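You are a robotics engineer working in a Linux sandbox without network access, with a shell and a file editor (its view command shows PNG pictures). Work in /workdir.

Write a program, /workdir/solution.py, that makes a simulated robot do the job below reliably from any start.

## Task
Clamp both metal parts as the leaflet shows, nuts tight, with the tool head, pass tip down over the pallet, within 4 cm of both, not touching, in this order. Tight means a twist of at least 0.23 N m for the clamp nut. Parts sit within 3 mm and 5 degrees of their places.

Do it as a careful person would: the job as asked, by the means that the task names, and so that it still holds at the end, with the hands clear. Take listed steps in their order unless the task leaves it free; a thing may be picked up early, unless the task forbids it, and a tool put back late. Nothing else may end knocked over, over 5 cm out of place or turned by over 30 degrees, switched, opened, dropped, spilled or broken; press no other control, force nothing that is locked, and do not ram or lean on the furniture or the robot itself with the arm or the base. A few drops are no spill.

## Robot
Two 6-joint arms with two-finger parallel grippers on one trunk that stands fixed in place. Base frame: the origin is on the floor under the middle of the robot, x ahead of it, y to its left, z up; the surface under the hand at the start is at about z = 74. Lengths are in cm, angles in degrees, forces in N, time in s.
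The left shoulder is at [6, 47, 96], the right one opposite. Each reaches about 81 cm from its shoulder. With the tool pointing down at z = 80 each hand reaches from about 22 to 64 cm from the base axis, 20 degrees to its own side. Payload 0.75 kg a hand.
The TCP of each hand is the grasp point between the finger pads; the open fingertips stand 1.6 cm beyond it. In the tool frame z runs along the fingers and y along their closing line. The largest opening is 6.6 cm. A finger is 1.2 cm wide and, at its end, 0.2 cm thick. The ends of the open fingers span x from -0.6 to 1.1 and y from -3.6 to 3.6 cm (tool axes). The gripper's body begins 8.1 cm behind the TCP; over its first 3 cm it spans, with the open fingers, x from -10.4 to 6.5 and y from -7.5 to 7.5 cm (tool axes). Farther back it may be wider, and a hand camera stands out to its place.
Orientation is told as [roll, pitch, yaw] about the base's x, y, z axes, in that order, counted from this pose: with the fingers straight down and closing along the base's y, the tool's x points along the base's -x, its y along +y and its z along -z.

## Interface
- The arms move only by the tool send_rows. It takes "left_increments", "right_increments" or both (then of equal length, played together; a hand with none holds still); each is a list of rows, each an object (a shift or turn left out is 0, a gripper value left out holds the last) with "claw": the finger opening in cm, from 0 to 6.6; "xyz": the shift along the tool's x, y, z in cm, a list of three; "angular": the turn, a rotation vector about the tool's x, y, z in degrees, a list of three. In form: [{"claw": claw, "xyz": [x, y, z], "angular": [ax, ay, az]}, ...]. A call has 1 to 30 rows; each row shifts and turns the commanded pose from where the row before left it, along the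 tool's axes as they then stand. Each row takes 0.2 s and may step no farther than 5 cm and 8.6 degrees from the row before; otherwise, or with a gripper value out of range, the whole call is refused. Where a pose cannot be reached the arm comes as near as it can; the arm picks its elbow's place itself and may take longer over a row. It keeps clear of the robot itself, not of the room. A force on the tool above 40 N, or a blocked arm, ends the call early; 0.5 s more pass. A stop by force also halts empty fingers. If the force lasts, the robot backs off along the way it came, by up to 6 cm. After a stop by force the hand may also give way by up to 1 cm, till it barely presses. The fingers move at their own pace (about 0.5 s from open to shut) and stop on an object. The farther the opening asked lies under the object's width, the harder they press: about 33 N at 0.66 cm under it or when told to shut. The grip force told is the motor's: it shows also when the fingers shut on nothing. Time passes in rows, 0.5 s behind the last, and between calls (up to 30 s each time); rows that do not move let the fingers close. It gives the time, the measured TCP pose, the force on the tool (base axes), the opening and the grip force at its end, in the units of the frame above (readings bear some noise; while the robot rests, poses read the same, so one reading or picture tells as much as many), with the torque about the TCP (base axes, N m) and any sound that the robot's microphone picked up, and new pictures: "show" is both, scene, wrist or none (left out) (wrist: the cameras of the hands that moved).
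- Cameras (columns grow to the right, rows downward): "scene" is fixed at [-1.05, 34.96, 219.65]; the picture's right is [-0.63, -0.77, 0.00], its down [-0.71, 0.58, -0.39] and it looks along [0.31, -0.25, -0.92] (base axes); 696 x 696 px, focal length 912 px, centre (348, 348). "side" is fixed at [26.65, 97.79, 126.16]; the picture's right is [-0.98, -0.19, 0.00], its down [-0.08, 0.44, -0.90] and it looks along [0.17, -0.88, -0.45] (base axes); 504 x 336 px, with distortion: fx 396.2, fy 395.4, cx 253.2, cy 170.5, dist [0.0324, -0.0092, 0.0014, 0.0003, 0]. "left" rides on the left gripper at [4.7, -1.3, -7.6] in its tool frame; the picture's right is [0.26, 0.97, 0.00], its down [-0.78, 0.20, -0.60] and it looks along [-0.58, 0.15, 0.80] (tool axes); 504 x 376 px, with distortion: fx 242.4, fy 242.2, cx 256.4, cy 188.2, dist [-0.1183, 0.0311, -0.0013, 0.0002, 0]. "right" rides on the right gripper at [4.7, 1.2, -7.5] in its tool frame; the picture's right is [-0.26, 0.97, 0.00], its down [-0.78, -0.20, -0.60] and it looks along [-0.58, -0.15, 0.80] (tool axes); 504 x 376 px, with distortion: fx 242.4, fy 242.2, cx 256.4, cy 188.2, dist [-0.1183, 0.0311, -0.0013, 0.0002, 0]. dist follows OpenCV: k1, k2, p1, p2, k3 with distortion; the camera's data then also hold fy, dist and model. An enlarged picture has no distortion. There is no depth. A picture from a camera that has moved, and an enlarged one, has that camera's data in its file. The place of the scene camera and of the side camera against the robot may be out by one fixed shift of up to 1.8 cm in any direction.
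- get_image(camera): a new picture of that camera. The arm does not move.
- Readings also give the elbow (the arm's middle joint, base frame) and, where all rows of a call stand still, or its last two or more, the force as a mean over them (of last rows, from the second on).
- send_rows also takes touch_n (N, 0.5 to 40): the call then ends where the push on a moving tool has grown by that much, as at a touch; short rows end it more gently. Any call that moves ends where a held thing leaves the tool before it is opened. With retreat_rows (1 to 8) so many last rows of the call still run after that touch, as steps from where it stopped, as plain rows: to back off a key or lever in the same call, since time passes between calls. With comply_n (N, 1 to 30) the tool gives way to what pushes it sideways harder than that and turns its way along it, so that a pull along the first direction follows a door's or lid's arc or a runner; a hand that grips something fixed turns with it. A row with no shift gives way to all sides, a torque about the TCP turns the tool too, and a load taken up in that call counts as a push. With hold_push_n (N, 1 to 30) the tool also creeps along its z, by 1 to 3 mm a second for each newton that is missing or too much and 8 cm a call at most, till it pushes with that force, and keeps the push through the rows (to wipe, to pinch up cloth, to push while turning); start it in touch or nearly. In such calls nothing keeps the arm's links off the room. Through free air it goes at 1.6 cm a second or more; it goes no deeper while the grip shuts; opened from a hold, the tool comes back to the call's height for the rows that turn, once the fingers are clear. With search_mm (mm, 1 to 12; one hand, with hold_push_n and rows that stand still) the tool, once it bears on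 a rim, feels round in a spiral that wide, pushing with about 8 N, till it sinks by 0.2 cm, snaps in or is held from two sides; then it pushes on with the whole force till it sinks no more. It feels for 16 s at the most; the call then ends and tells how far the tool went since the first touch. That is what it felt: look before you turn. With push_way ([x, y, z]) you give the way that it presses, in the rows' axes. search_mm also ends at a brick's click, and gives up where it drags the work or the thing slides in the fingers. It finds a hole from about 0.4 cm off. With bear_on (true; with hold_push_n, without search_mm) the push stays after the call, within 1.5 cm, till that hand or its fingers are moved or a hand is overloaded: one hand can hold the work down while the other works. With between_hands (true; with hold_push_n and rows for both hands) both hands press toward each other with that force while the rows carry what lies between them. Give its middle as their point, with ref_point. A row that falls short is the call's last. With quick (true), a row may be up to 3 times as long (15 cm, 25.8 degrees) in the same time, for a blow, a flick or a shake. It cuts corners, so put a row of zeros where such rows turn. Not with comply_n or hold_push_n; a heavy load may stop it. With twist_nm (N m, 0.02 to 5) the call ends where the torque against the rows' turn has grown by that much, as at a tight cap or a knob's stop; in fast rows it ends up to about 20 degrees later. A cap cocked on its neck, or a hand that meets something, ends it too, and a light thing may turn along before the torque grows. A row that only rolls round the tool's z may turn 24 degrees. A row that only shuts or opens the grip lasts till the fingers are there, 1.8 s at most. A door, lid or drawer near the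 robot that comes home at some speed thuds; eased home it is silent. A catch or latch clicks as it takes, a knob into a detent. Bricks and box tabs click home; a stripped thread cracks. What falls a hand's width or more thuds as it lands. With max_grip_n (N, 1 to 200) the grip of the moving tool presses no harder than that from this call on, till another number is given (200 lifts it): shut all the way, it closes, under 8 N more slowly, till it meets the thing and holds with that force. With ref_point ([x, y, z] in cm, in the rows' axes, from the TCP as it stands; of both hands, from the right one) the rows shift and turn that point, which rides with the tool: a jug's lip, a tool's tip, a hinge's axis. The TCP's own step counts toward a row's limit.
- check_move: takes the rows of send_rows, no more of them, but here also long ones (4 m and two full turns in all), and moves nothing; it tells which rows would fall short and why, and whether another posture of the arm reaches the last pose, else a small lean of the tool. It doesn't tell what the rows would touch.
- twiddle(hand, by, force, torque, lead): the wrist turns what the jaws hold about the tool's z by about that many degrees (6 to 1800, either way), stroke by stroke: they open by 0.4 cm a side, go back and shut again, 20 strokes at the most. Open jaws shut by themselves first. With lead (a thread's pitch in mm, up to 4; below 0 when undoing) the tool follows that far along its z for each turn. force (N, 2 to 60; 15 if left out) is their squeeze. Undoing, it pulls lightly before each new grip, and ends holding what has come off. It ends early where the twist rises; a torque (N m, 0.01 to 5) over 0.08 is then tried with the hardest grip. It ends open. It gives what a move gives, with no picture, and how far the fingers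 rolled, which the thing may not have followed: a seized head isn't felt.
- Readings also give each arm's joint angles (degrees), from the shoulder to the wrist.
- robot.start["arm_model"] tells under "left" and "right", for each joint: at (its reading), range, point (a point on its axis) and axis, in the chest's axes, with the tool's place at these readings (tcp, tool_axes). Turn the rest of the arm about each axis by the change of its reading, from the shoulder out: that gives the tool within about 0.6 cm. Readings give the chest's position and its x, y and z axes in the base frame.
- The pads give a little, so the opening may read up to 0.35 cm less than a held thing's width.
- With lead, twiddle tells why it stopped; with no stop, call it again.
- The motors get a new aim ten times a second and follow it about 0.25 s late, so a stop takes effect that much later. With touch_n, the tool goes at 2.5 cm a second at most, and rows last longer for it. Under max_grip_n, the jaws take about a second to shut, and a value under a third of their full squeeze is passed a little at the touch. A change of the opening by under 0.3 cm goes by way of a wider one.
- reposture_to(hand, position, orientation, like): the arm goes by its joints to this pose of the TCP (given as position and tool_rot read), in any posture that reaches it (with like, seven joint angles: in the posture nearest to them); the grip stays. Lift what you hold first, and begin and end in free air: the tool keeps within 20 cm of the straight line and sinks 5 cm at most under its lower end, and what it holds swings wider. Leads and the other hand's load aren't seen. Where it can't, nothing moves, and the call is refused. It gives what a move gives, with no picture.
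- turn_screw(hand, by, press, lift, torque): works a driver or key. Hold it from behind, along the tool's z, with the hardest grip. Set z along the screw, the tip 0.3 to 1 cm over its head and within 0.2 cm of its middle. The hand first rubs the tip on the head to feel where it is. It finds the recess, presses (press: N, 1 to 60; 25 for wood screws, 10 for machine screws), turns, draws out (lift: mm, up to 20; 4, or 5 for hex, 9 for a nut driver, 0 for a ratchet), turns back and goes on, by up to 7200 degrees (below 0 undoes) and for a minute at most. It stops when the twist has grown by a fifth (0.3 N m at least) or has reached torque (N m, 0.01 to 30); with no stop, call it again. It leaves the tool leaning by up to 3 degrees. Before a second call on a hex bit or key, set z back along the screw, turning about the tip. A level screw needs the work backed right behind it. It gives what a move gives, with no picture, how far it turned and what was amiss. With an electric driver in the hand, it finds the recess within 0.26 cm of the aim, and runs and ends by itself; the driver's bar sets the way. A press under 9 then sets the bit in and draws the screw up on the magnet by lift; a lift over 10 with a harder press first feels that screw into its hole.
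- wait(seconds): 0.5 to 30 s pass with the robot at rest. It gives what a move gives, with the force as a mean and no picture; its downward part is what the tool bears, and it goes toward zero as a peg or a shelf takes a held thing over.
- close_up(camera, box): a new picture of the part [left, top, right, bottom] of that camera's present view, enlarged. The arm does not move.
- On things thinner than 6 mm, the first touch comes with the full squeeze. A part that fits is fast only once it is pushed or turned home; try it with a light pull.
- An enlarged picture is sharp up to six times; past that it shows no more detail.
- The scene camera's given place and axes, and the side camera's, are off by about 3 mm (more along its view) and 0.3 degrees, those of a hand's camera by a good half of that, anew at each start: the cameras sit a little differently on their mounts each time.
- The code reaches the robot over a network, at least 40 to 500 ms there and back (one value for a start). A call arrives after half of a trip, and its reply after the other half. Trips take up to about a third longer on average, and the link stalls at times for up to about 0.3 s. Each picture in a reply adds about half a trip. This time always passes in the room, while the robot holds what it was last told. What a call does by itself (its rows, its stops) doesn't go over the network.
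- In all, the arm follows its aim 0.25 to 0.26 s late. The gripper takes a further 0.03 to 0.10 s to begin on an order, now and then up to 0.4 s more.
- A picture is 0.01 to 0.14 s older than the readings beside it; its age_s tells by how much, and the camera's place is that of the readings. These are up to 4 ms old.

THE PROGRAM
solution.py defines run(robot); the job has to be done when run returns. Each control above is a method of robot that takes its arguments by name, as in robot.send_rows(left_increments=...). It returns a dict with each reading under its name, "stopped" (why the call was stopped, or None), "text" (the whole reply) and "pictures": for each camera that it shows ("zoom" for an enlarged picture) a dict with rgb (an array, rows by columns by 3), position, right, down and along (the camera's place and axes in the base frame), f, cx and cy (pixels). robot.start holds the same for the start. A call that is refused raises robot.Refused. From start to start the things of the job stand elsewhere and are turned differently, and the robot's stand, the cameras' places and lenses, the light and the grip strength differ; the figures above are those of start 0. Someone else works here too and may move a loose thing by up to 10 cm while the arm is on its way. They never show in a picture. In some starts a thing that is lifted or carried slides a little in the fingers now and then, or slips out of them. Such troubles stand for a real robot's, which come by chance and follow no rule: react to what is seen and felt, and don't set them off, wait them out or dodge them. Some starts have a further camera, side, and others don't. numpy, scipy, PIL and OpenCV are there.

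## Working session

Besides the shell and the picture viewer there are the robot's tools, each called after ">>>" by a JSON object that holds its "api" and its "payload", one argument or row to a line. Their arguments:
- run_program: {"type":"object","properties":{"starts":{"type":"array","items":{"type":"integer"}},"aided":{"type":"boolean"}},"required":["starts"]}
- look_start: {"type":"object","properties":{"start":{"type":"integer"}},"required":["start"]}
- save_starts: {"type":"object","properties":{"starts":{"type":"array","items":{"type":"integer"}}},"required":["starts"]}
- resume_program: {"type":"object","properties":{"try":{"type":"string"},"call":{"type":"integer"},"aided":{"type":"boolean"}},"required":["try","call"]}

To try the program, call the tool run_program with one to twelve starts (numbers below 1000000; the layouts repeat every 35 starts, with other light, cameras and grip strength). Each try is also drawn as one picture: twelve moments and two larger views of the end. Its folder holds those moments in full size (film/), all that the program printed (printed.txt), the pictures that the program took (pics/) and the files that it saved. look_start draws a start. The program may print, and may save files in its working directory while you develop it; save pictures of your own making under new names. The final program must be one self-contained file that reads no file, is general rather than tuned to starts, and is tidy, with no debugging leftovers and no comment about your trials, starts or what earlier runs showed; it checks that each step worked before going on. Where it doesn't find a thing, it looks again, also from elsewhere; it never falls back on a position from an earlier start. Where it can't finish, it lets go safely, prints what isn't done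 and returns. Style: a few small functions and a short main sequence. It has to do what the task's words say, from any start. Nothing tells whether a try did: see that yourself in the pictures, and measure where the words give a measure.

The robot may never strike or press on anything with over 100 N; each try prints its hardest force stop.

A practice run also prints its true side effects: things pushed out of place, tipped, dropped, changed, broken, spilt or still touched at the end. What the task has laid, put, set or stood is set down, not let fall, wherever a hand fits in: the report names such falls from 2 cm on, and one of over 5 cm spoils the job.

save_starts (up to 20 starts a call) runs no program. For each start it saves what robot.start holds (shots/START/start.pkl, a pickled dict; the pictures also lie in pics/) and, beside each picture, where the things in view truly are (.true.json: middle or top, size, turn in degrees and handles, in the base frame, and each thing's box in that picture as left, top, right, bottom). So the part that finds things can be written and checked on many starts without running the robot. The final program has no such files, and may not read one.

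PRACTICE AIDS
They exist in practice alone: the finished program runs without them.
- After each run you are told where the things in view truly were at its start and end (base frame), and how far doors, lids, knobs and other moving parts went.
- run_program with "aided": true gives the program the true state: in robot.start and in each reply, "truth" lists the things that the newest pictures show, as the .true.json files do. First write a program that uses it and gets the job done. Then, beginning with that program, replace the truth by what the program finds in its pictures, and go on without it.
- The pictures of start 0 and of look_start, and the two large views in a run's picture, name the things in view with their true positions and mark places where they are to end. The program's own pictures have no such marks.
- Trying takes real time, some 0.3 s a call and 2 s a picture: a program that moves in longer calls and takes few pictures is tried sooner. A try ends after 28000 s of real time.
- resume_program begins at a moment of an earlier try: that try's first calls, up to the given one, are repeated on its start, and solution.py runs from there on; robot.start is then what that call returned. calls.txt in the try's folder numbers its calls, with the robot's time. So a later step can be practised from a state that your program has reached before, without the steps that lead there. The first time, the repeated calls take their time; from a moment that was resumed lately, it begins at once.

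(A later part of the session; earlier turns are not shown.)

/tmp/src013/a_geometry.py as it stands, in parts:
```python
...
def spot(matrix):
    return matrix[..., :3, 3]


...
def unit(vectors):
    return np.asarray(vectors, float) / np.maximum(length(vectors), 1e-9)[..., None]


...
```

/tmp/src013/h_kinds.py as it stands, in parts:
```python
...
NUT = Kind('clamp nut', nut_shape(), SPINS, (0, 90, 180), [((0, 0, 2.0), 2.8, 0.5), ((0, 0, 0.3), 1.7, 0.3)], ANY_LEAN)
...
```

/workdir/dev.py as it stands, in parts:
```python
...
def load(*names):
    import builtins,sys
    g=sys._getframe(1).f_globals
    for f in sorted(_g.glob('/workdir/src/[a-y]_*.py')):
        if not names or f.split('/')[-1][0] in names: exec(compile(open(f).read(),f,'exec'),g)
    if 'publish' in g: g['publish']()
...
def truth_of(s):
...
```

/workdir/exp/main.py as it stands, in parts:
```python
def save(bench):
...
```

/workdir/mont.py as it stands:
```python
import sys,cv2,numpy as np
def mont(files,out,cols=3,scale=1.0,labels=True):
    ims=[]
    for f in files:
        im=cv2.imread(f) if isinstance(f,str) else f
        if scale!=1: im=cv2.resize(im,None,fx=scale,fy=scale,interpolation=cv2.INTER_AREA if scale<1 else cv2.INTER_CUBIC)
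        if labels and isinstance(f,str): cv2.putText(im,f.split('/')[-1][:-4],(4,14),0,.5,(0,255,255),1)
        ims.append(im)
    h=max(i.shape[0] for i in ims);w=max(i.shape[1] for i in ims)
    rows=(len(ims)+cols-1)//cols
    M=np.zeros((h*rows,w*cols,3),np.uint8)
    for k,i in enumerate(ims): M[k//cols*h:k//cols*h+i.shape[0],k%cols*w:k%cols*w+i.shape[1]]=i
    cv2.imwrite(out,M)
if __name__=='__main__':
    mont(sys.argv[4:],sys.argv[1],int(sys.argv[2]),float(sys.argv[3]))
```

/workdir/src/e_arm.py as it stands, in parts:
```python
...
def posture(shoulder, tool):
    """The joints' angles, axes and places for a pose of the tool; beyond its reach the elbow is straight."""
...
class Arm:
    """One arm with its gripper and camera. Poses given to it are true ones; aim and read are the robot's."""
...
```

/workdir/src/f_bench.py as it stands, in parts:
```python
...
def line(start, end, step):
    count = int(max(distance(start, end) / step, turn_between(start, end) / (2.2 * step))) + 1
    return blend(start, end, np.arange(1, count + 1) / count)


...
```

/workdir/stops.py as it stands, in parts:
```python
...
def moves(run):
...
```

```bash
cd /workdir; cat > /tmp/fr.py <<'EOF'
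exec(open('stops.py').read())
import pickle
rows=[]
for run in sorted(glob.glob('runs/014_*')):
    st=int(run.split('start')[1])
    for m in moves(run):
        s=m['s'];rep=m['rep']
        if m['st']: continue
        q,axes,piv=posture(m['sh'],m['new'])
        F=np.array(rep[s+'_wrist_force']);T=np.array(rep[s+'_wrist_torque'])
        tcp=spot(m['new'])
        tau=np.array([axes[:,k]@(np.cross((tcp-piv[:,k])/100,F)+T) for k in range(6)])
        lag=m['J'][-1]-m['q']
        r=lambda p: np.hypot(*(p-m['sh'])[:2])
        out=unit((piv[:,3]-m['sh'])*(1,1,0))
        rr=lambda p:(p-m['sh'])@out
        rows.append([st,m['i'],s=='left',rep[s+'_grip_width'],rep[s+'_finger_force'],rr(piv[:,2]),rr(piv[:,3]),rr(tcp),*m['q'],*lag,*tau,*(m['q']-m['q0']),np.linalg.norm(F)])
A=np.array(rows,float);np.save('/tmp/fr.npy',A);print(A.shape)
EOF
python3 - < /tmp/fr.py
cat > /tmp/fr2.py <<'EOF'
import numpy as np,cv2
A=np.load('/tmp/fr.npy')
st,i,left,w,ff,re,rw,rt=A[:,:8].T;q=A[:,8:14];lag=A[:,14:20];tau=A[:,20:26];dq=A[:,26:32];F=A[:,32]
tool=(ff>10)&(abs(w-4.45)<0.3);heavy=(ff>10)&(w>4.8);free=~tool&~heavy
def plot(x,y,cols,xl,yl,title):
    im=np.full((480,640,3),255,np.uint8)
    X=((x-xl[0])/(xl[1]-xl[0])*600+30).astype(int);Y=(450-(y-yl[0])/(yl[1]-yl[0])*420).astype(int)
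    for v in np.linspace(*xl,7): xx=int((v-xl[0])/(xl[1]-xl[0])*600+30);cv2.line(im,(xx,30),(xx,450),(220,220,220));cv2.putText(im,f'{v:.3g}',(xx-10,468),0,0.4,(0,0,0))
    for v in np.linspace(*yl,7): yy=int(450-(v-yl[0])/(yl[1]-yl[0])*420);cv2.line(im,(30,yy),(630,yy),(220,220,220));cv2.putText(im,f'{v:.3g}',(0,yy),0,0.4,(0,0,0))
    for k in np.argsort(cols[:,2]+cols[:,1]): cv2.circle(im,(X[k],Y[k]),1+(cols[k,2]>200),tuple(int(c) for c in cols[k]),-1)
    cv2.putText(im,title,(40,18),0,0.5,(0,0,0));return im
cols=np.where(tool[:,None],[0,0,255],np.where(heavy[:,None],[0,170,0],[120,60,0]))
G=0.35*re+0.25*rw+0.4*rt
ims=[plot(lag[:,1],tau[:,1],cols,(-6,3),(-6,18),'shoulder tau vs lag'),plot(lag[:,2],tau[:,2],cols,(-3,3),(-6,6),'elbow tau vs lag'),plot(G,tau[:,1],cols,(0,60),(-6,18),'shoulder tau vs G'),plot(rt-re,tau[:,2],cols,(0,60),(-6,6),'elbow tau vs r')]
cv2.imwrite('view/a.png',np.vstack([np.hstack(ims[:2]),np.hstack(ims[2:])]))
EOF
python3 - < /tmp/fr2.py
```

```text
(7069, 33)
```

View /workdir/view/a.png

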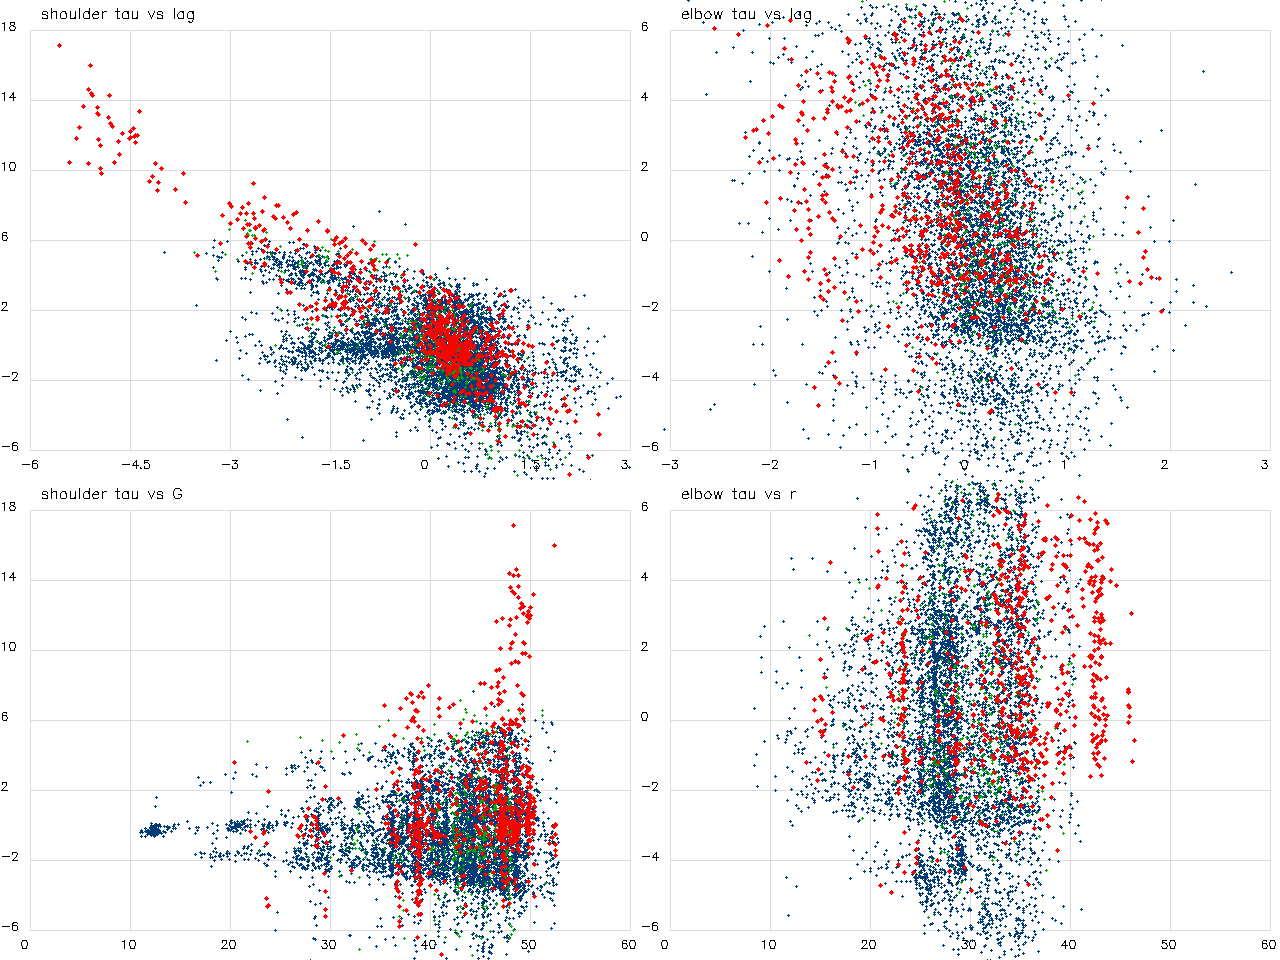

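```bash
cd /workdir; sed -i 's|tau=np.array(\[axes\[:,k\]@(np.cross((tcp-piv\[:,k\])/100,F)+T) for k in range(6)\])|tau=np.array([axes[:,k]@(np.cross((piv[:,3]-piv[:,k])/100,F)+(T if k>2 else 0)) for k in range(6)])|' /tmp/fr.py; python3 - < /tmp/fr.py; python3 - < /tmp/fr2.py
```

```text
(7069, 33)
```

View /workdir/view/a.png

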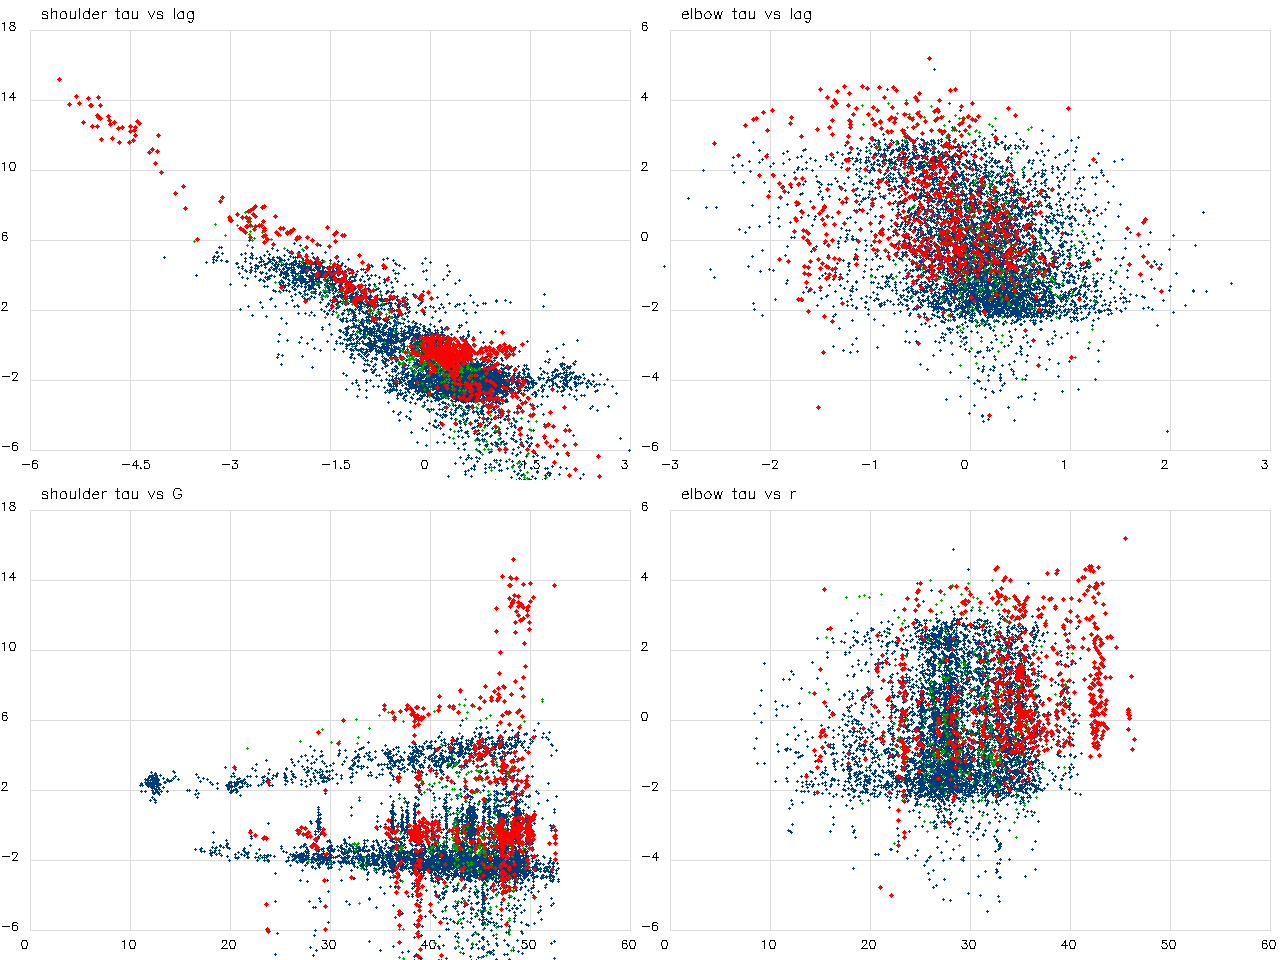

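```bash
cd /workdir; cat > /tmp/fr3.py <<'EOF'
exec(open('stops.py').read())
for run in sorted(glob.glob('runs/014_*')):
    st=int(run.split('start')[1]);n=0
    for m in moves(run):
        s=m['s'];rep=m['rep']
        if not(rep[s+'_finger_force']>10 and abs(rep[s+'_grip_width']-4.45)<0.3): continue
        q,axes,piv=posture(m['sh'],m['new'])
        F=np.array(rep[s+'_wrist_force']);tcp=spot(m['new'])
        tau=np.array([axes[:,k]@np.cross((piv[:,3]-piv[:,k])/100,F) for k in range(3)])
        out=unit((piv[:,3]-m['sh'])*(1,1,0));rr=lambda p:(p-m['sh'])@out
        G=0.35*rr(piv[:,2])+0.25*rr(piv[:,3])+0.4*rr(tcp)
        if (m['J'][:,1].min()-m['q0'][1]<-2.5) and G>43:
            n+=1
            if n<11: print(st,m['i'],'STOP' if m['st'] else '    ',f'G{G:.1f} r {rr(piv[:,2]):.0f} {rr(piv[:,3]):.0f} {rr(tcp):.0f}','q0',m['q0'][1:3],'q',m['q'][1:3],'aim',m['J'][-1][1:3],'minaim',m['J'][:,1].min().round(1),'tau',tau[1:],'rows',len(m['J'])-1, f"dt {rep['time_s']-m['before']['time_s']:.1f}")
EOF
python3 - < /tmp/fr3.py
```

```text
11 893      G46.8 r 27 54 60 q0 [ 52.8  66.3] q [ 49.8  65.7] aim [ 46.1  66.7] minaim 46.1 tau [ 7.8  3.8] rows 12 dt 3.3
11 895      G49.6 r 25 54 68 q0 [ 49.8  65.7] q [ 43.1  59.0] aim [ 39.4  58.0] minaim 39.4 tau [ 9.0  3.3] rows 29 dt 7.1
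11 898      G49.6 r 25 54 68 q0 [ 43.1  59.0] q [ 43.0  59.0] aim [ 43.4  58.2] minaim 39.4 tau [-0.2 -0.2] rows 2 dt 2.3
11 913      G50.1 r 26 55 68 q0 [ 46.0  59.7] q [ 46.0  58.3] aim [ 41.6  56.9] minaim 41.6 tau [ 12.8   3.9] rows 6 dt 2.5
11 915 STOP G49.9 r 26 55 68 q0 [ 46.0  58.3] q [ 45.9  59.2] aim [ 38.3  66.5] minaim 36.3 tau [ 0.8  1.4] rows 30 dt 2.9
11 916      G49.8 r 26 55 68 q0 [ 45.9  59.2] q [ 45.9  57.9] aim [ 41.4  56.6] minaim 41.4 tau [ 12.5   4.4] rows 5 dt 1.8
11 917      G49.2 r 26 55 66 q0 [ 45.9  57.9] q [ 45.6  58.5] aim [ 42.9  57.8] minaim 40.9 tau [ 7.8  3.0] rows 30 dt 7.0
11 918 STOP G49.2 r 26 55 66 q0 [ 45.6  58.5] q [ 45.5  58.6] aim [ 42.5  58.8] minaim 40.6 tau [ 0.7  0.4] rows 30 dt 1.2
11 919 STOP G48.8 r 26 55 66 q0 [ 45.5  58.6] q [ 45.4  59.8] aim [ 38.9  62.6] minaim 36.9 tau [ 0.0 -0.9] rows 24 dt 2.6
11 941      G47.0 r 27 54 60 q0 [ 53.2  65.7] q [ 49.9  65.5] aim [ 47.2  64.9] minaim 47.2 tau [ 7.3  3.5] rows 13 dt 3.4
13 1043      G45.4 r 22 50 63 q0 [ 30.3  98.4] q [ 34.9  77.8] aim [ 34.0  77.2] minaim 24.1 tau [ 1.5  2.8] rows 30 dt 7.3
13 1061      G48.3 r 24 52 67 q0 [ 42.1  72.8] q [ 41.9  71.7] aim [ 37.5  70.1] minaim 37.5 tau [ 12.7   3.0] rows 6 dt 2.4
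13 1063 STOP G48.0 r 24 52 66 q0 [ 41.9  71.7] q [ 41.7  72.9] aim [ 35.0  78.3] minaim 33.0 tau [ 0.9 -0.2] rows 30 dt 2.9
13 1064      G48.0 r 24 52 66 q0 [ 41.7  72.9] q [ 41.6  72.1] aim [ 36.6  71.2] minaim 36.6 tau [ 13.7   3.7] rows 4 dt 1.5
13 1065 STOP G47.6 r 24 52 65 q0 [ 41.6  72.1] q [ 41.5  72.9] aim [ 34.2  76.7] minaim 32.2 tau [-0.2 -0.8] rows 30 dt 2.5
13 1066 STOP G46.7 r 24 51 64 q0 [ 41.5  72.9] q [ 39.5  74.8] aim [ 34.8  76.6] minaim 32.9 tau [-0.2  0.8] rows 24 dt 4.0
13 1067      G44.4 r 22 50 61 q0 [ 39.5  74.8] q [ 33.4  77.4] aim [ 32.2  76.9] minaim 30.3 tau [ 4.3  0.9] rows 30 dt 6.8
13 1093      G44.8 r 22 49 62 q0 [ 30.8  98.1] q [ 34.0  78.3] aim [ 33.5  77.7] minaim 25.3 tau [ 2.0  1.7] rows 30 dt 7.3
13 1111      G48.3 r 25 52 67 q0 [ 42.7  71.6] q [ 42.5  71.3] aim [ 37.7  70.5] minaim 37.7 tau [ 12.8   4.3] rows 6 dt 2.4
13 1113 STOP G48.1 r 25 52 66 q0 [ 42.5  71.3] q [ 42.3  72.6] aim [ 35.2  78.5] minaim 33.2 tau [ 0.4  0.7] rows 30 dt 2.9
14 1006      G46.6 r 23 51 64 q0 [ 36.6  89.0] q [ 37.6  73.5] aim [ 36.8  72.7] minaim 29.9 tau [ 2.5  2.1] rows 30 dt 7.4
14 1025 STOP G52.5 r 27 55 73 q0 [ 51.2  57.9] q [ 51.3  58.1] aim [ 48.1  57.7] minaim 46.0 tau [-0.4  1.0] rows 30 dt 7.1
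14 1026      G52.5 r 27 56 73 q0 [ 51.3  58.1] q [ 51.2  56.8] aim [ 46.1  56.4] minaim 46.1 tau [ 13.7   5.2] rows 5 dt 1.8
14 1027 STOP G52.4 r 27 56 73 q0 [ 51.2  56.8] q [ 51.2  56.5] aim [ 44.1  59.5] minaim 42.0 tau [ 1.6  0.2] rows 30 dt 1.8
14 1028 STOP G52.3 r 27 56 72 q0 [ 51.2  56.5] q [ 51.2  57.0] aim [ 43.5  62.7] minaim 41.4 tau [ 0.1  0.9] rows 24 dt 1.6
14 1029 STOP G52.0 r 27 56 72 q0 [ 51.2  57.0] q [ 51.1  56.8] aim [ 45.6  58.3] minaim 43.5 tau [ 0.0  0.2] rows 30 dt 3.1
14 1030 STOP G51.8 r 27 55 71 q0 [ 51.1  56.8] q [ 50.9  57.9] aim [ 43.4  62.9] minaim 41.4 tau [-0.2 -0.3] rows 24 dt 2.6
14 1031 STOP G51.6 r 27 56 71 q0 [ 50.9  57.9] q [ 50.6  56.4] aim [ 44.1  58.3] minaim 42.1 tau [ 0.4  0.8] rows 30 dt 2.5
14 1032 STOP G51.4 r 27 56 70 q0 [ 50.6  56.4] q [ 50.6  56.7] aim [ 43.0  62.2] minaim 41.0 tau [-0.1  1.0] rows 24 dt 1.6
14 1033 STOP G51.1 r 27 56 69 q0 [ 50.6  56.7] q [ 50.3  55.1] aim [ 44.2  57.2] minaim 42.2 tau [ 1.2  0.9] rows 30 dt 3.9
18 935      G44.2 r 27 54 53 q0 [ 54.0  63.9] q [ 50.6  63.8] aim [ 48.1  63.5] minaim 48.1 tau [ 6.8  3.1] rows 11 dt 2.9
18 961 STOP G47.0 r 27 53 61 q0 [ 51.1  70.9] q [ 50.7  70.8] aim [ 43.7  72.2] minaim 43.7 tau [-0.1 -1.1] rows 21 dt 4.7
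18 962      G46.6 r 27 52 60 q0 [ 50.7  70.8] q [ 49.2  71.3] aim [ 45.1  70.7] minaim 45.1 tau [ 11.0   2.1] rows 10 dt 2.7
18 963 STOP G46.9 r 27 53 61 q0 [ 49.2  71.3] q [ 49.1  71.2] aim [ 43.6  70.3] minaim 43.6 tau [ 0.5  2.0] rows 2 dt 1.6
18 964 STOP G46.5 r 27 52 60 q0 [ 49.1  71.2] q [ 48.8  72.2] aim [ 41.6  75.4] minaim 39.8 tau [ 0.0 -0.7] rows 29 dt 2.5
18 965      G47.0 r 26 52 61 q0 [ 48.8  72.2] q [ 48.7  71.4] aim [ 44.9  70.7] minaim 44.9 tau [ 8.7  3.1] rows 3 dt 1.3
18 967      G47.1 r 26 52 62 q0 [ 48.7  71.4] q [ 48.7  71.4] aim [ 48.8  71.2] minaim 44.9 tau [-1.0  1.2] rows 7 dt 2.5
18 989 STOP G47.2 r 27 52 61 q0 [ 51.2  70.9] q [ 50.7  71.2] aim [ 44.8  70.8] minaim 44.8 tau [-0.4 -1.2] rows 21 dt 4.4
18 990 STOP G46.9 r 27 53 61 q0 [ 50.7  71.2] q [ 50.3  71.1] aim [ 45.1  71.1] minaim 45.1 tau [ 0.0 -1.1] rows 10 dt 3.1
18 991 STOP G46.8 r 27 52 61 q0 [ 50.3  71.1] q [ 50.1  71.2] aim [ 47.0  71.5] minaim 45.1 tau [ 0.4 -0.8] rows 13 dt 2.8
2 851 STOP G49.3 r 25 54 68 q0 [ 44.0  62.3] q [ 43.8  63.9] aim [ 39.5  66.3] minaim 37.4 tau [ 0.5  1.0] rows 25 dt 4.3
2 852      G49.3 r 25 54 68 q0 [ 43.8  63.9] q [ 43.8  62.6] aim [ 39.2  61.4] minaim 39.2 tau [ 12.4   3.7] rows 5 dt 1.7
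2 853 STOP G49.2 r 25 54 67 q0 [ 43.8  62.6] q [ 43.8  62.6] aim [ 22.9  94.6] minaim 22.9 tau [-0.3 -0.8] rows 30 dt 1.3
2 854 STOP G48.7 r 25 54 66 q0 [ 43.8  62.6] q [ 43.5  64.3] aim [ 37.0  66.8] minaim 35.0 tau [ 0.3  0.6] rows 24 dt 3.3
2 855 STOP G48.4 r 25 54 66 q0 [ 43.5  64.3] q [ 43.4  62.4] aim [ 29.5  76.2] minaim 27.6 tau [ 0.5 -0.1] rows 30 dt 1.7
2 856 STOP G47.7 r 25 53 64 q0 [ 43.4  62.4] q [ 42.0  64.6] aim [ 36.8  66.1] minaim 34.9 tau [ 0.4 -0.6] rows 24 dt 3.8
2 857 STOP G47.3 r 24 53 64 q0 [ 42.0  64.6] q [ 41.2  62.8] aim [ 23.9  84.7] minaim 23.9 tau [ 1.0  0.5] rows 30 dt 1.7
2 858      G45.7 r 23 52 62 q0 [ 41.2  62.8] q [ 36.4  66.1] aim [ 35.0  65.8] minaim 33.1 tau [ 4.1  0.2] rows 23 dt 5.3
2 861 STOP G48.2 r 27 54 63 q0 [ 49.9  67.6] q [ 49.9  66.0] aim [ 39.1  74.7] minaim 37.3 tau [-0.5 -0.9] rows 30 dt 2.0
2 862 STOP G47.7 r 27 53 63 q0 [ 49.9  66.0] q [ 49.5  67.3] aim [ 42.5  70.4] minaim 40.6 tau [ 0.2  1.4] rows 29 dt 2.3
4 877 STOP G49.2 r 29 56 63 q0 [ 58.7  57.4] q [ 58.4  57.5] aim [ 52.3  57.1] minaim 52.3 tau [ 0.6  1.4] rows 27 dt 5.5
4 878 STOP G49.0 r 29 56 63 q0 [ 58.4  57.5] q [ 58.1  57.7] aim [ 54.5  58.4] minaim 52.6 tau [ 0.2  1.6] rows 17 dt 3.4
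4 879 STOP G48.9 r 29 56 63 q0 [ 58.1  57.7] q [ 57.9  57.8] aim [ 54.5  58.4] minaim 52.6 tau [ 0.7  1.6] rows 17 dt 2.4
4 880      G48.8 r 28 55 63 q0 [ 57.9  57.8] q [ 56.6  58.9] aim [ 52.6  57.9] minaim 52.6 tau [ 12.0   2.3] rows 15 dt 3.6
4 881      G49.8 r 29 57 64 q0 [ 56.6  58.9] q [ 57.4  51.0] aim [ 57.7  50.0] minaim 52.3 tau [-0.6  2.0] rows 7 dt 2.4
4 909 STOP G49.6 r 29 57 63 q0 [ 63.2  51.7] q [ 62.8  51.3] aim [ 60.1  51.9] minaim 58.2 tau [ 0.5  1.7] rows 30 dt 6.4
4 910 STOP G49.3 r 29 57 62 q0 [ 62.8  51.3] q [ 62.6  51.6] aim [ 57.4  51.1] minaim 57.4 tau [ 0.1  2.0] rows 10 dt 2.7
4 911 STOP G49.3 r 29 57 62 q0 [ 62.6  51.6] q [ 62.6  51.3] aim [ 57.4  50.9] minaim 57.4 tau [-0.2  1.8] rows 4 dt 1.7
4 912      G49.3 r 29 57 62 q0 [ 62.6  51.3] q [ 62.3  51.6] aim [ 57.4  51.2] minaim 57.4 tau [ 11.8   3.7] rows 5 dt 1.6
4 913 STOP G49.3 r 29 57 62 q0 [ 62.3  51.6] q [ 62.4  51.4] aim [ 57.0  52.0] minaim 55.1 tau [-0.3  1.5] rows 5 dt 1.1
8 846      G43.5 r 22 50 58 q0 [ 36.0  90.1] q [ 34.5  77.2] aim [ 33.7  77.0] minaim 30.0 tau [ 1.6  1.3] rows 30 dt 7.2
8 864      G46.7 r 24 53 63 q0 [ 43.2  69.4] q [ 41.6  67.4] aim [ 38.6  67.1] minaim 38.6 tau [ 7.1  3.5] rows 6 dt 2.4
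8 866      G44.9 r 23 51 60 q0 [ 41.6  67.4] q [ 38.2  74.6] aim [ 36.4  75.1] minaim 34.4 tau [ 4.7 -0.1] rows 30 dt 7.3
```

```bash
cd /workdir; cat > /tmp/fr4.py <<'EOF'
from dev import *; load()
np.set_printoptions(precision=2,suppress=True,linewidth=200)
A=np.load('/tmp/fr.npy')
st,i,left,w,ff,re,rw,rt=A[:,:8].T;q=A[:,8:14];lag=A[:,14:20];tau=A[:,20:26];dq=A[:,26:32];F=A[:,32]
free=(ff<10)|(w<3.5)
up=(dq[:,1]<-2)&(lag[:,1]<-0.7)&(tau[:,1]>1.5);dn=(dq[:,1]>2)&(tau[:,1]<0.5)&(tau[:,1]>-4)
X=np.c_[np.ones(len(A)),re,rw,rt]
for name,sel in (('up',up),('down',dn)):
    k=sel&free
    for _ in range(4):
        c=np.linalg.lstsq(X[k],tau[k,1],rcond=None)[0];res=tau[:,1]-X@c;k=sel&free&(abs(res)<2*res[k].std())
    print(name,k.sum(),c*[1,100,100,100],res[k].std())
    for nm,lo,hi in (('tool',4.2,4.75),('hub',4.85,5.12),('insert',5.15,5.6)):
        j=sel&(ff>10)&(w>lo)&(w<hi)
        print('  ',nm,j.sum(),np.percentile(res[j]/rt[j]*100,[20,50,80]))
    print('   per start',[f'{s:.0f}:{np.median(res[k&(st==s)&(left==1)]):.2f}/{np.median(res[k&(st==s)&(left==0)]):.2f}' for s in np.unique(st)])
G=0.38*re+0.39*rw+0.23*rt
k=up&free;print('lag up',np.polyfit(G[k],lag[k,1],1));k=dn&free;print('lag dn',np.polyfit(G[k],lag[k,1],1))
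for s in range(20):
    T=truth_of(s)
    T=T if isinstance(T,list) else list(T.values())
    d={t['name']:t for t in T} if 'name' in T[0] else None
    if s==0: print(T[0],[t.get('name') for t in T])
    f=lambda n:[np.array(t.get('middle',t.get('top'))) for t in T if n in t['name']]
    rr=lambda p:[np.hypot(p[0]-6,p[1]-y) for y in (47,-47)]
    tool=[t for t in T if 'tool' in t['name']][0]
    print(s,'tool',f('tool')[0],np.array(rr(f('tool')[0])),tool.get('turn'),'pallet',f('pallet')[0][:2],'insert',min(rr(f('insert')[0])).round(1),'hub',min(rr(f('hub')[0])).round(1))
EOF
python3 - < /tmp/fr4.py; grep -n "def tool_shape" -A12 src/c_models.py
```

```text
up 630 [2.01 7.17 0.88 0.13] 0.37818017083869715
   tool 80 [0.01 4.47 5.48]
   hub 8 [-2.2   0.45  2.9 ]
   insert 19 [0.39 4.15 5.38]
   per start ['2:-0.00/-0.01', '4:-0.17/0.12', '6:0.01/0.04', '8:-0.22/0.06', '10:0.09/-0.10', '11:-0.21/0.07', '13:0.21/-0.12', '14:-0.14/0.25', '18:0.34/-0.25', '19:0.04/-0.01']
down 672 [-1.4  -7.07  4.84 -3.11] 0.27612507564236005
   tool 72 [2.94 3.45 4.11]
   hub 3 [1.38 1.44 2.12]
   insert 16 [1.87 2.9  3.41]
   per start ['2:-0.04/0.15', '4:0.10/0.16', '6:-0.15/-0.01', '8:0.10/-0.02', '10:-0.14/0.02', '11:0.11/-0.08', '13:-0.07/0.04', '14:0.13/-0.10', '18:-0.04/0.06', '19:-0.03/-0.09']
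lag up [-0.03 -0.58]
lag dn [-0.01  1.13]
{'name': 'pallet', 'centre': [43.5, 5.0, 77.8], 'size': [38.4, 13.0, 7.6], 'yaw': -90.0, 'tilt': 0, 'foot_top_z': [74.0, 81.6], 'box': [310, -12, 516, 142]} ['pallet', 'dowel pin', 'dowel pin', 'tread insert', 'hub blank', 'heel post', 'heel post', 'long strap', 'long strap', 'short strap', 'clamp nut', 'clamp nut', 'clamp nut', 'tool head', 'clamp board', 'workpiece board']
76:def tool_shape():
77-    """The tool head with its tip at the origin."""
78-    shape = Shape(0.25).cone(0.38, 0.1, 0.4, 3.5).cone(1.4, 3.8, 1.4, 5.5).cone(1.25, 5.5, 1.25, 8.2)
79-    shape.cone(2.3, 8.2, 2.3, 9.7).cone(1.59, 9.7, 0.89, 14.5)
80-    return shape.ring(1.4, 3.8).ring(1.4, 5.5).ring(2.3, 8.25).ring(2.3, 9.65).ring(0.89, 14.5)
81-
82-
83-def board_shape(for_clamps):
84-    """The rim, the label and the holders of one of the two blue boards."""
85-    shape = Shape(0.6).box((-5, 5), (-14.8, -14), (BOARD - 0.2, BOARD))
86-    shape.line((-10, -15, BOARD), (10, -15, BOARD), (10, 15, BOARD), (-10, 15, BOARD), closed=True)
87-    shape.spacing = 0.25
88-    shape.line((-5, -14, BOARD), (5, -14, BOARD))Traceback (most recent call last):
  File "<stdin>", line 27, in <module>
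  File "<stdin>", line 25, in <lambda>
IndexError: too many indices for array: array is 0-dimensional, but 1 were indexed
```

```bash
cd /workdir; cat > /tmp/fr5.py <<'EOF'
from dev import *; load()
np.set_printoptions(precision=1,suppress=True,linewidth=200)
for s in range(20):
    T=truth_of(s)
    f=lambda n:[np.array(t['centre']) for t in T if n in t['name']]
    rr=lambda p:np.array([np.hypot(p[0]-6,p[1]-y) for y in (47,-47)])
    tool=[t for t in T if 'tool' in t['name']][0];p=[t for t in T if t['name']=='pallet'][0]
    d=np.array([np.cos(np.radians(p['yaw'])),np.sin(np.radians(p['yaw'])),0])
    a,b=np.array(p['centre'])-5.8*d,np.array(p['centre'])+7.9*d
    print(s,'tool',f('tool')[0],rr(f('tool')[0]).min().round(1),tool['yaw'],'pallet',f('pallet')[0][:2],'ins',rr(f('insert')[0]).min().round(1),'hub',rr(f('hub')[0]).min().round(1),'seat ins',rr(a),'hub',rr(b),'pass',np.maximum(rr(a),rr(b)))
EOF
python3 - < /tmp/fr5.py
```

```text
0 tool [ 68.9 -34.4  76.1] 64.1 -148.0 pallet [43.5  5. ] ins 37.0 hub 47.0 seat ins [52.1 68.9] hub [62.4 57.9] pass [62.4 68.9]
1 tool [ 39.5 -24.9  77.1] 40.1 -118.0 pallet [35.  -0.5] ins 56.4 hub 63.9 seat ins [50.9 59.9] hub [62.5 48.2] pass [62.5 59.9]
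2 tool [ 36.6 -42.5  76.1] 30.9 131.0 pallet [34.   9.5] ins 51.1 hub 37.4 seat ins [51.6 58. ] hub [40.7 70.2] pass [51.6 70.2]
3 tool [ 58.9 -27.4  76.3] 56.4 -146.0 pallet [ 42.5 -11. ] ins 44.1 hub 58.2 seat ins [63.7 55.5] hub [75.3 46.1] pass [75.3 55.5]
4 tool [55.7  3.9 76.1] 65.8 171.0 pallet [44.1  3.9] ins 33.8 hub 64.9 seat ins [53.2 68.2] hub [63.8 57.6] pass [63.8 68.2]
5 tool [ 31.  -31.   77.1] 29.7 11.0 pallet [43.5  5. ] ins 38.5 hub 53.9 seat ins [52.1 68.9] hub [62.4 57.9] pass [62.4 68.9]
6 tool [ 56.2 -44.7  77.1] 50.3 -57.0 pallet [44.2 -8.7] ins 37.4 hub 59.0 seat ins [62.7 58.2] hub [74.3 49. ] pass [74.3 58.2]
7 tool [ 61.4 -11.1  76.3] 66.0 -18.0 pallet [43.  -6.2] ins 34.8 hub 53.9 seat ins [60.1 59.5] hub [71.4 49.5] pass [71.4 59.5]
8 tool [ 53.  -21.9  76.6] 53.3 112.0 pallet [44.2 -1. ] ins 35.2 hub 40.4 seat ins [57.2 64.6] hub [67.4 53.6] pass [67.4 64.6]
9 tool [ 61.9 -10.   76.1] 67.0 7.0 pallet [42.1 -4.9] ins 54.1 hub 39.7 seat ins [58.6 60. ] hub [69.8 49.6] pass [69.8 60. ]
10 tool [ 53.6 -12.4  76.1] 58.8 27.0 pallet [41.3 -6.3] ins 42.7 hub 40.5 seat ins [59.2 58.4] hub [70.7 48.2] pass [70.7 58.4]
11 tool [55.5 -9.8 76.1] 61.9 152.0 pallet [43.5  5. ] ins 28.7 hub 39.6 seat ins [52.1 68.9] hub [62.4 57.9] pass [62.4 68.9]
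12 tool [ 36.7 -48.1  76.9] 30.7 10.0 pallet [ 41.5 -10. ] ins 33.5 hub 51.1 seat ins [62.5 55.8] hub [73.8 45.6] pass [73.8 55.8]
13 tool [ 54.8 -33.5  77.1] 50.6 -89.0 pallet [49.4 -0.9] ins 41.3 hub 55.7 seat ins [60.8 67.9] hub [70.3 57.4] pass [70.3 67.9]
14 tool [ 50.8 -14.   76.8] 55.6 113.0 pallet [45.2 10.2] ins 52.8 hub 59.8 seat ins [49.7 74. ] hub [59.7 63.3] pass [59.7 74. ]
15 tool [ 36.9 -19.7  76.1] 41.2 169.0 pallet [45.4 -0.8] ins 51.4 hub 28.5 seat ins [57.7 65.4] hub [68.1 54.8] pass [68.1 65.4]
16 tool [ 48.7 -32.1  77.1] 45.2 -173.0 pallet [46.9  5.8] ins 31.9 hub 47.3 seat ins [53.3 70.7] hub [64.8 62. ] pass [64.8 70.7]
17 tool [ 54.6 -24.7  77.1] 53.5 140.0 pallet [48.8  1.1] ins 43.5 hub 67.9 seat ins [58.3 68.5] hub [69.2 59.2] pass [69.2 68.5]
18 tool [ 53.4 -27.3  77.1] 51.3 151.0 pallet [48.5  0. ] ins 37.1 hub 45.6 seat ins [59.2 67.8] hub [69.4 57.7] pass [69.4 67.8]
19 tool [ 64.8 -48.1  76.3] 58.8 110.0 pallet [ 50.7 -10.2] ins 51.6 hub 69.5 seat ins [68.3 61.9] hub [78.8 53. ] pass [78.8 61.9]
```

```bash
cd /workdir
grep -n "turning\|stroke\|TROUBLE\|NUT \|STOP\|settled" runs/014_start19/log.txt | awk -F: '$1>0' | sed -n '/turning/,$p' | cut -d: -f2- | cut -c1-170 | head -90
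```

```text
[669 1024s] turning left 15.00 [-42.84  53.14  48.89  -3.58  61.89   0.87] [50.86  3.72 83.33]
[679 1040s] settled [-0.03 -0.03 -0.19] [0.23 0.23 0.05] 
[683 1055s] stroke 279.23 0.10 2.74 [50.83  3.54 82.96] 80.25 [17.4, -16.9, 2.0] None
[686 1071s] stroke 279.19 0.15 2.74 [50.85  3.56 83.12] 80.16 [-16.6, 13.8, 0.5] None
[689 1087s] stroke 279.57 0.09 2.74 [50.86  3.59 83.22] 80.06 [-7.3, 6.5, 0.2] None
[692 1103s] stroke 279.83 0.07 2.74 [50.87  3.60 83.15] 79.96 [-9.3, 8.5, 1.0] None
[695 1119s] stroke 279.31 0.12 2.72 [50.77  3.62 83.25] 79.86 [14.0, -12.1, 5.6] None
[698 1133s] stroke 279.59 0.13 2.69 [50.77  3.63 83.31] 79.77 [-9.9, 8.1, 0.3] None
[701 1140s] STOP left stopped in row 8 (left hand): the held thing left the tool; the commanded pose is now the measured one [49.83  2.39 83.76]
[701 1140s] stroke 58.18 -0.01 0.00 [49.58  2.43 83.34] 79.75 [8.8, -8.1, 1.7] the held thing left the tool; the comman
[701 1140s] TROUBLE the hand is stopped at a clamp nut
[705 1145s] NUT 0.54 [-0.04 -0.03  0.25] #273
[705 1145s] turning left 16.50 [-42.88  52.52  51.57  -3.54  58.29   1.15] [50.84  3.73 82.80]
[715 1156s] settled [ 0.03 -0.07 -0.02] [-0.01 -0.05  0.19] 
[719 1163s] STOP left stopped in row 7 (left hand): the held thing left the tool; the commanded pose is now the measured one [50.05  2.27 83.53]
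[719 1163s] stroke 56.25 0.02 0.00 [49.71  2.30 83.10] 79.83 [12.0, -11.1, 3.4] the held thing left the tool; the comman
[719 1163s] TROUBLE the hand is stopped at a clamp nut
[723 1167s] NUT 0.49 [ 0.00 -0.02  0.11] #277
[723 1167s] turning left 16.50 [-42.82  52.71  51.46  -3.68  58.25   1.34] [50.84  3.73 82.66]
[732 1178s] settled [-0.04  0.02 -0.03] [-0.00  0.40 -0.29] 
[736 1194s] stroke 279.41 0.08 2.74 [50.96  3.62 82.71] 79.61 [-14.2, 13.6, -1.5] None
[739 1204s] STOP left stopped in row 15 (left hand): the torque grew by the amount asked; the commanded pose is now the measured one [50.85  4.12 82.93]
[739 1204s] stroke 149.68 -0.02 2.58 [50.49  4.22 82.57] 79.60 [-10.2, 10.2, -0.7]  the torque grew by the amount asked; th
[745 1215s] settled [ 0.04 -0.07 -0.11] [0.19 0.03 0.32] 
[749 1221s] stroke 4.53 0.12 2.69 [51.17  3.57 82.80] 79.60 [-3.1, 3.3, -0.3] None
[750 1223s] stroke 5.74 0.21 2.69 [51.12  3.54 82.77] 79.60 [15.4, -15.0, 2.5] None
[751 1225s] stroke 6.34 0.21 2.72 [51.08  3.51 82.74] 79.60 [16.9, -15.8, 2.5] None
[752 1226s] stroke 6.12 0.24 2.72 [51.00  3.54 82.72] 79.60 [-5.2, 3.9, -0.1] None
[753 1228s] stroke 6.01 0.17 2.72 [51.03  3.50 82.72] 79.60 [16.3, -16.0, 1.5] None
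[754 1230s] stroke 6.14 0.17 2.69 [50.99  3.52 82.68] 79.60 [12.4, -12.1, 2.5] None
[755 1232s] stroke 5.18 0.34 2.72 [50.98  3.53 82.70] 79.60 [-0.4, -1.4, 0.5] None
[756 1234s] stroke 6.25 0.26 2.77 [50.99  3.48 82.72] 79.60 [8.7, -8.1, 1.2] None
[757 1235s] stroke 6.18 0.30 2.80 [50.98  3.47 82.73] 79.60 [-2.1, 1.8, 0.0] None
[758 1237s] stroke 6.23 0.28 2.80 [50.92  3.39 82.71] 79.60 [6.6, -6.3, -0.5] None
[759 1239s] stroke 6.23 0.18 2.77 [50.91  3.36 82.71] 79.60 [-4.0, 1.4, 0.5] None
[762 1246s] STOP left stopped in row 8 (left hand): the held thing left the tool; the commanded pose is now the measured one [49.88  2.18 83.05]
[762 1246s] stroke 61.84 -0.01 0.00 [49.52  2.22 82.62] 79.60 [5.5, -4.5, 0.3] the held thing left the tool; the comman
[762 1246s] TROUBLE the hand is stopped at a clamp nut
[763 1249s] STOP left stopped in row 7 (left hand): the force on the tool passed its limit at 40 N (the readings are from after the  [48.95  2.67 82.47]
[766 1250s] NUT 0.54 [ 0.32 -0.01 -0.07] #281
[766 1250s] turning left 15.00 [-42.80  53.19  50.32  -3.62  59.58   2.22] [50.86  3.72 82.58]
[776 1269s] settled [-0.22  0.26 -0.70] [ 0.59  0.68 -0.27] 
[776 1269s] TROUBLE the hand does not get at a clamp nut
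[780 1272s] NUT 0.52 [0.01 0.00 0.01] #285
```

```bash
cd /workdir; grep -n "def nut_shape" -A8 src/c_models.py; grep -n "def finger_section" -A22 src/*.py | cut -d- -f2- | cut -c1-150; sed -n '/^NUT_HEAD/,/^def pass_over/p' /tmp/src013/k_handle.py | head -60; grep -n "THREAD_END\b" src/c_models.py | head -3
```

```text
34:def nut_shape():
35-    shape = Shape(0.15).cone(1.39, 1.4, 1.39, 2.55).ring(1.37, 1.45).ring(1.37, 2.55).ring(0.43, 2.6)
36-    return shape.cone(0.85, 0, 0.85, 1.4).ring(0.85, 0.03).ring(0.45, 0)
37-
38-
39-def hub_shape():
40-    shape = Shape(0.3).cone(4.2, 0, 4.2, 1.34).ring(4.2, 0).ring(4.17, 1.37)
41-    return shape.cone(2.6, LEDGE, 2.6, 3.7).ring(2.6, 3.7).ring(2.5, 3.8).ring(2.1, 3.8)
42-
src/c_models.py:106:def finger_section(width, back):
107-    """The corners of both fingers' cross-sections this far behind their tips, in the tool's frame."""
108-    inner, outer, far = width / 2 + 0.098 * back, width / 2 + 0.17 + 0.448 * min(back, 5.5), -0.2 - 0.357 * back
109-    return np.array([[(x, y * side, 1.6 - back) for x, y in
110-                      ((far, inner), (0.8 + 0.3 * back, inner), (0.8 + 0.195 * back, outer), (far, outer))]
111-                     for side in (-1, 1)])
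112-
113-
114-def hand_shape(width):
115-    shape = Shape(0.1)
116-    for tip, middle, wide, root in zip(*(finger_section(width, back) for back in (0, 3, 5.5, 8))):
117-        shape.solid([*tip, *wide, *root]).line(*tip, closed=True)
118-        for a, b in zip(tip, middle):
119-            shape.line(a, b)
120-    return shape
121-
122-
123-PALLET, LEAFLET, BOARDS = pallet_shape(), leaflet_shape(), (board_shape(False), board_shape(True))
124-PLATE = Shape().box((-10, 10), (-15, 15), (0, BOARD))
5:BOARD, DECK, STUD_TOP, LEDGE, THREAD_START, THREAD_END = 0.8, 3.0, 7.6, 1.4, 6.35, 5.6
```

```bash
cd /workdir; cat > /tmp/nut.py <<'EOF'
import re,glob
for run in sorted(glob.glob('runs/013_*'))+sorted(glob.glob('runs/014_*')):
    out=[];cur=None
    for l in open(run+'/log.txt'):
        if ' turning ' in l:
            cur=[l.split()[3][0]+l.split()[4][:4]+':'];out.append(cur)
        elif cur is not None and ' stroke ' in l:
            t=l.split();deg=float(t[3])
            m=re.search(r'\[\s*([-\d.]+)\s+([-\d.]+)\s+([-\d.]+)\] ([\d.]+)',l[14:])
            if abs(deg)>12 or 'left the' in l: cur.append(f"{deg:.0f}"+('L' if 'left the' in l else 'F' if 'force' in l else 'T' if 'torque' in l else ''))
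            else: cur.append(f"({float(t[4]):.2f})"[0:1]+f"{float(t[4])*100:.0f})")
        elif cur is not None and ' settled ' in l: cur.append('s')
        elif ' NUT ' in l: cur=None
    print(run[5:])
    for c in out: print('    ',' '.join(c).replace(') (',','))
EOF
python3 - < /tmp/nut.py | sed 's/279/./g; s/280/./g'
```

```text
013_start0
     l0.00: s 140 140 140 140 140 140 140 139 -121T (3)
     l4.50: s
     l4.50: s 140 140 140 140 139 139 140 139 -111T (26)
     r0.00: s 139 139 139 139 139 139 139 131T (8)
013_start1
     l0.00: s 139 139 140 139 139 139 139 135T -13T
     r0.00: s 140 140 139 140 140 140 140 139 -75T (22)
     r0.00: s 139 139 139 139 139 139 139 138T (2)
013_start15
     l0.00: s
     l0.00: s 139 139 139 139 139 139 139 138T (13)
     r6.00: s
     r6.00: s
     r6.00: s 140 140 140 140 139 139 139 139 -102T (19)
     r0.00: s 140 139 139 140 140 139 139 138 -30T (2)
013_start17
     l0.00: s 139 140 140 140 139 139 139 132T -13T
     r15.0: s 140 139 139 140 139 140 139 140 42T 14 -60T -15F
     r15.0: s
     r15.0: s -57F
     r15.0: s -116T (4)
     r0.00: s 140 140 139 140 140 140 140 124T (9)
013_start3
     l0.00: s 140 140 140 140 140 139 140 139 -101T (1)
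     r0.00: s 140 140 140 140 140 140 139 138T (18)
     r0.00: s 140 140 140 140 140 140 139 131T (6)
013_start5
     l0.00: s 140 139 139 140 139 140 139 134T 12T
     l3.00: s 140 139 140 140 139 139 139 139 -108T 13 -135T (11)
     r0.00: s 139 139 139 139 140 140 140 136T -13T
013_start7
013_start9
     l0.00: s 140 140 140 140 140 140 140 139 -135T (7)
     r0.00: s 140 140 139 140 140 140 140 138T (30)
     r0.00: s 140 140 140 140 140 140 140 129T (-40) -48F
     r0.00: s -23F
     r0.00: s -62F
     r0.00: s -23F
014_start10
014_start11
     l0.00: s . . . . . . . . 47L
     l0.00: s 50T s (12,19,36,36)
     l3.00: s . . . . . s . . 272T (32,31)
     r0.00: s . . . . . . . 276T (20,36,35)
014_start13
     l0.00: s . . . . . . . 272T (24,30,33)
     r13.5: s . . s . . . s . . . 56T s (26,31,41)
     r0.00: s . . . . . . . 270T (27,32,40)
014_start14
     l0.00: s . . . . . . . 278T s (21,41,44)
     l0.00: s . . . . . . . 258T (30,39)
     r6.00: s . . . 101F
     r6.00: s . s . . . 152T (24,35,43)
014_start18
     l0.00: s . . . . . . . s . 19T (17,8,32,44)
     r15.0: s . . . 67L
     r15.0: s . . s . . . 45T s (17,9,12,37,35)
     r0.00: s . . . . . . . . s (-22,14,5,27,36,37)
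014_start19
     l15.0: s . . . . . . 58L
     l16.5: s 56L
     l16.5: s . 150T s (12,21,21,24,17,17,34,26,30,28,18) 62L
     l15.0: s
014_start2
     r0.00: s . . . . . . . . 19T (27,28,34,41)
     l0.00: s . . . . . . . 254T (23,13,22,43,54)
     l0.00: s . . . . . . . 234T s (22,24,26,34,41)
014_start4
     l0.00: s . . . . . . s . 246T (13,21,41,40)
     l7.50: s . . . . . . . . s 31T (25,26,28,11,28,36,3,10,0)
     l6.00: s 14T (7,27,28,22,25,6,23,40,27,17,21) 18T (6,17,31,32)
     r0.00: s . s . . . . . . 224T (19,3,23,32,25,19,38,39)
014_start6
     l0.00: s . . . . . . . 253T (11,10,26,30,43)
     r0.00: s . . . . . s . . 278T (23,34,41)
     r0.00: s . . . . . . . 248T (17,33,39)
014_start8
     l0.00: s . . . . . . . 252T (16,36,40)
     r4.50: s . . . . . . . 276T (17,24,34,45)
     r0.00: s . . . . . . . 257T s (27,9,39,41)
```

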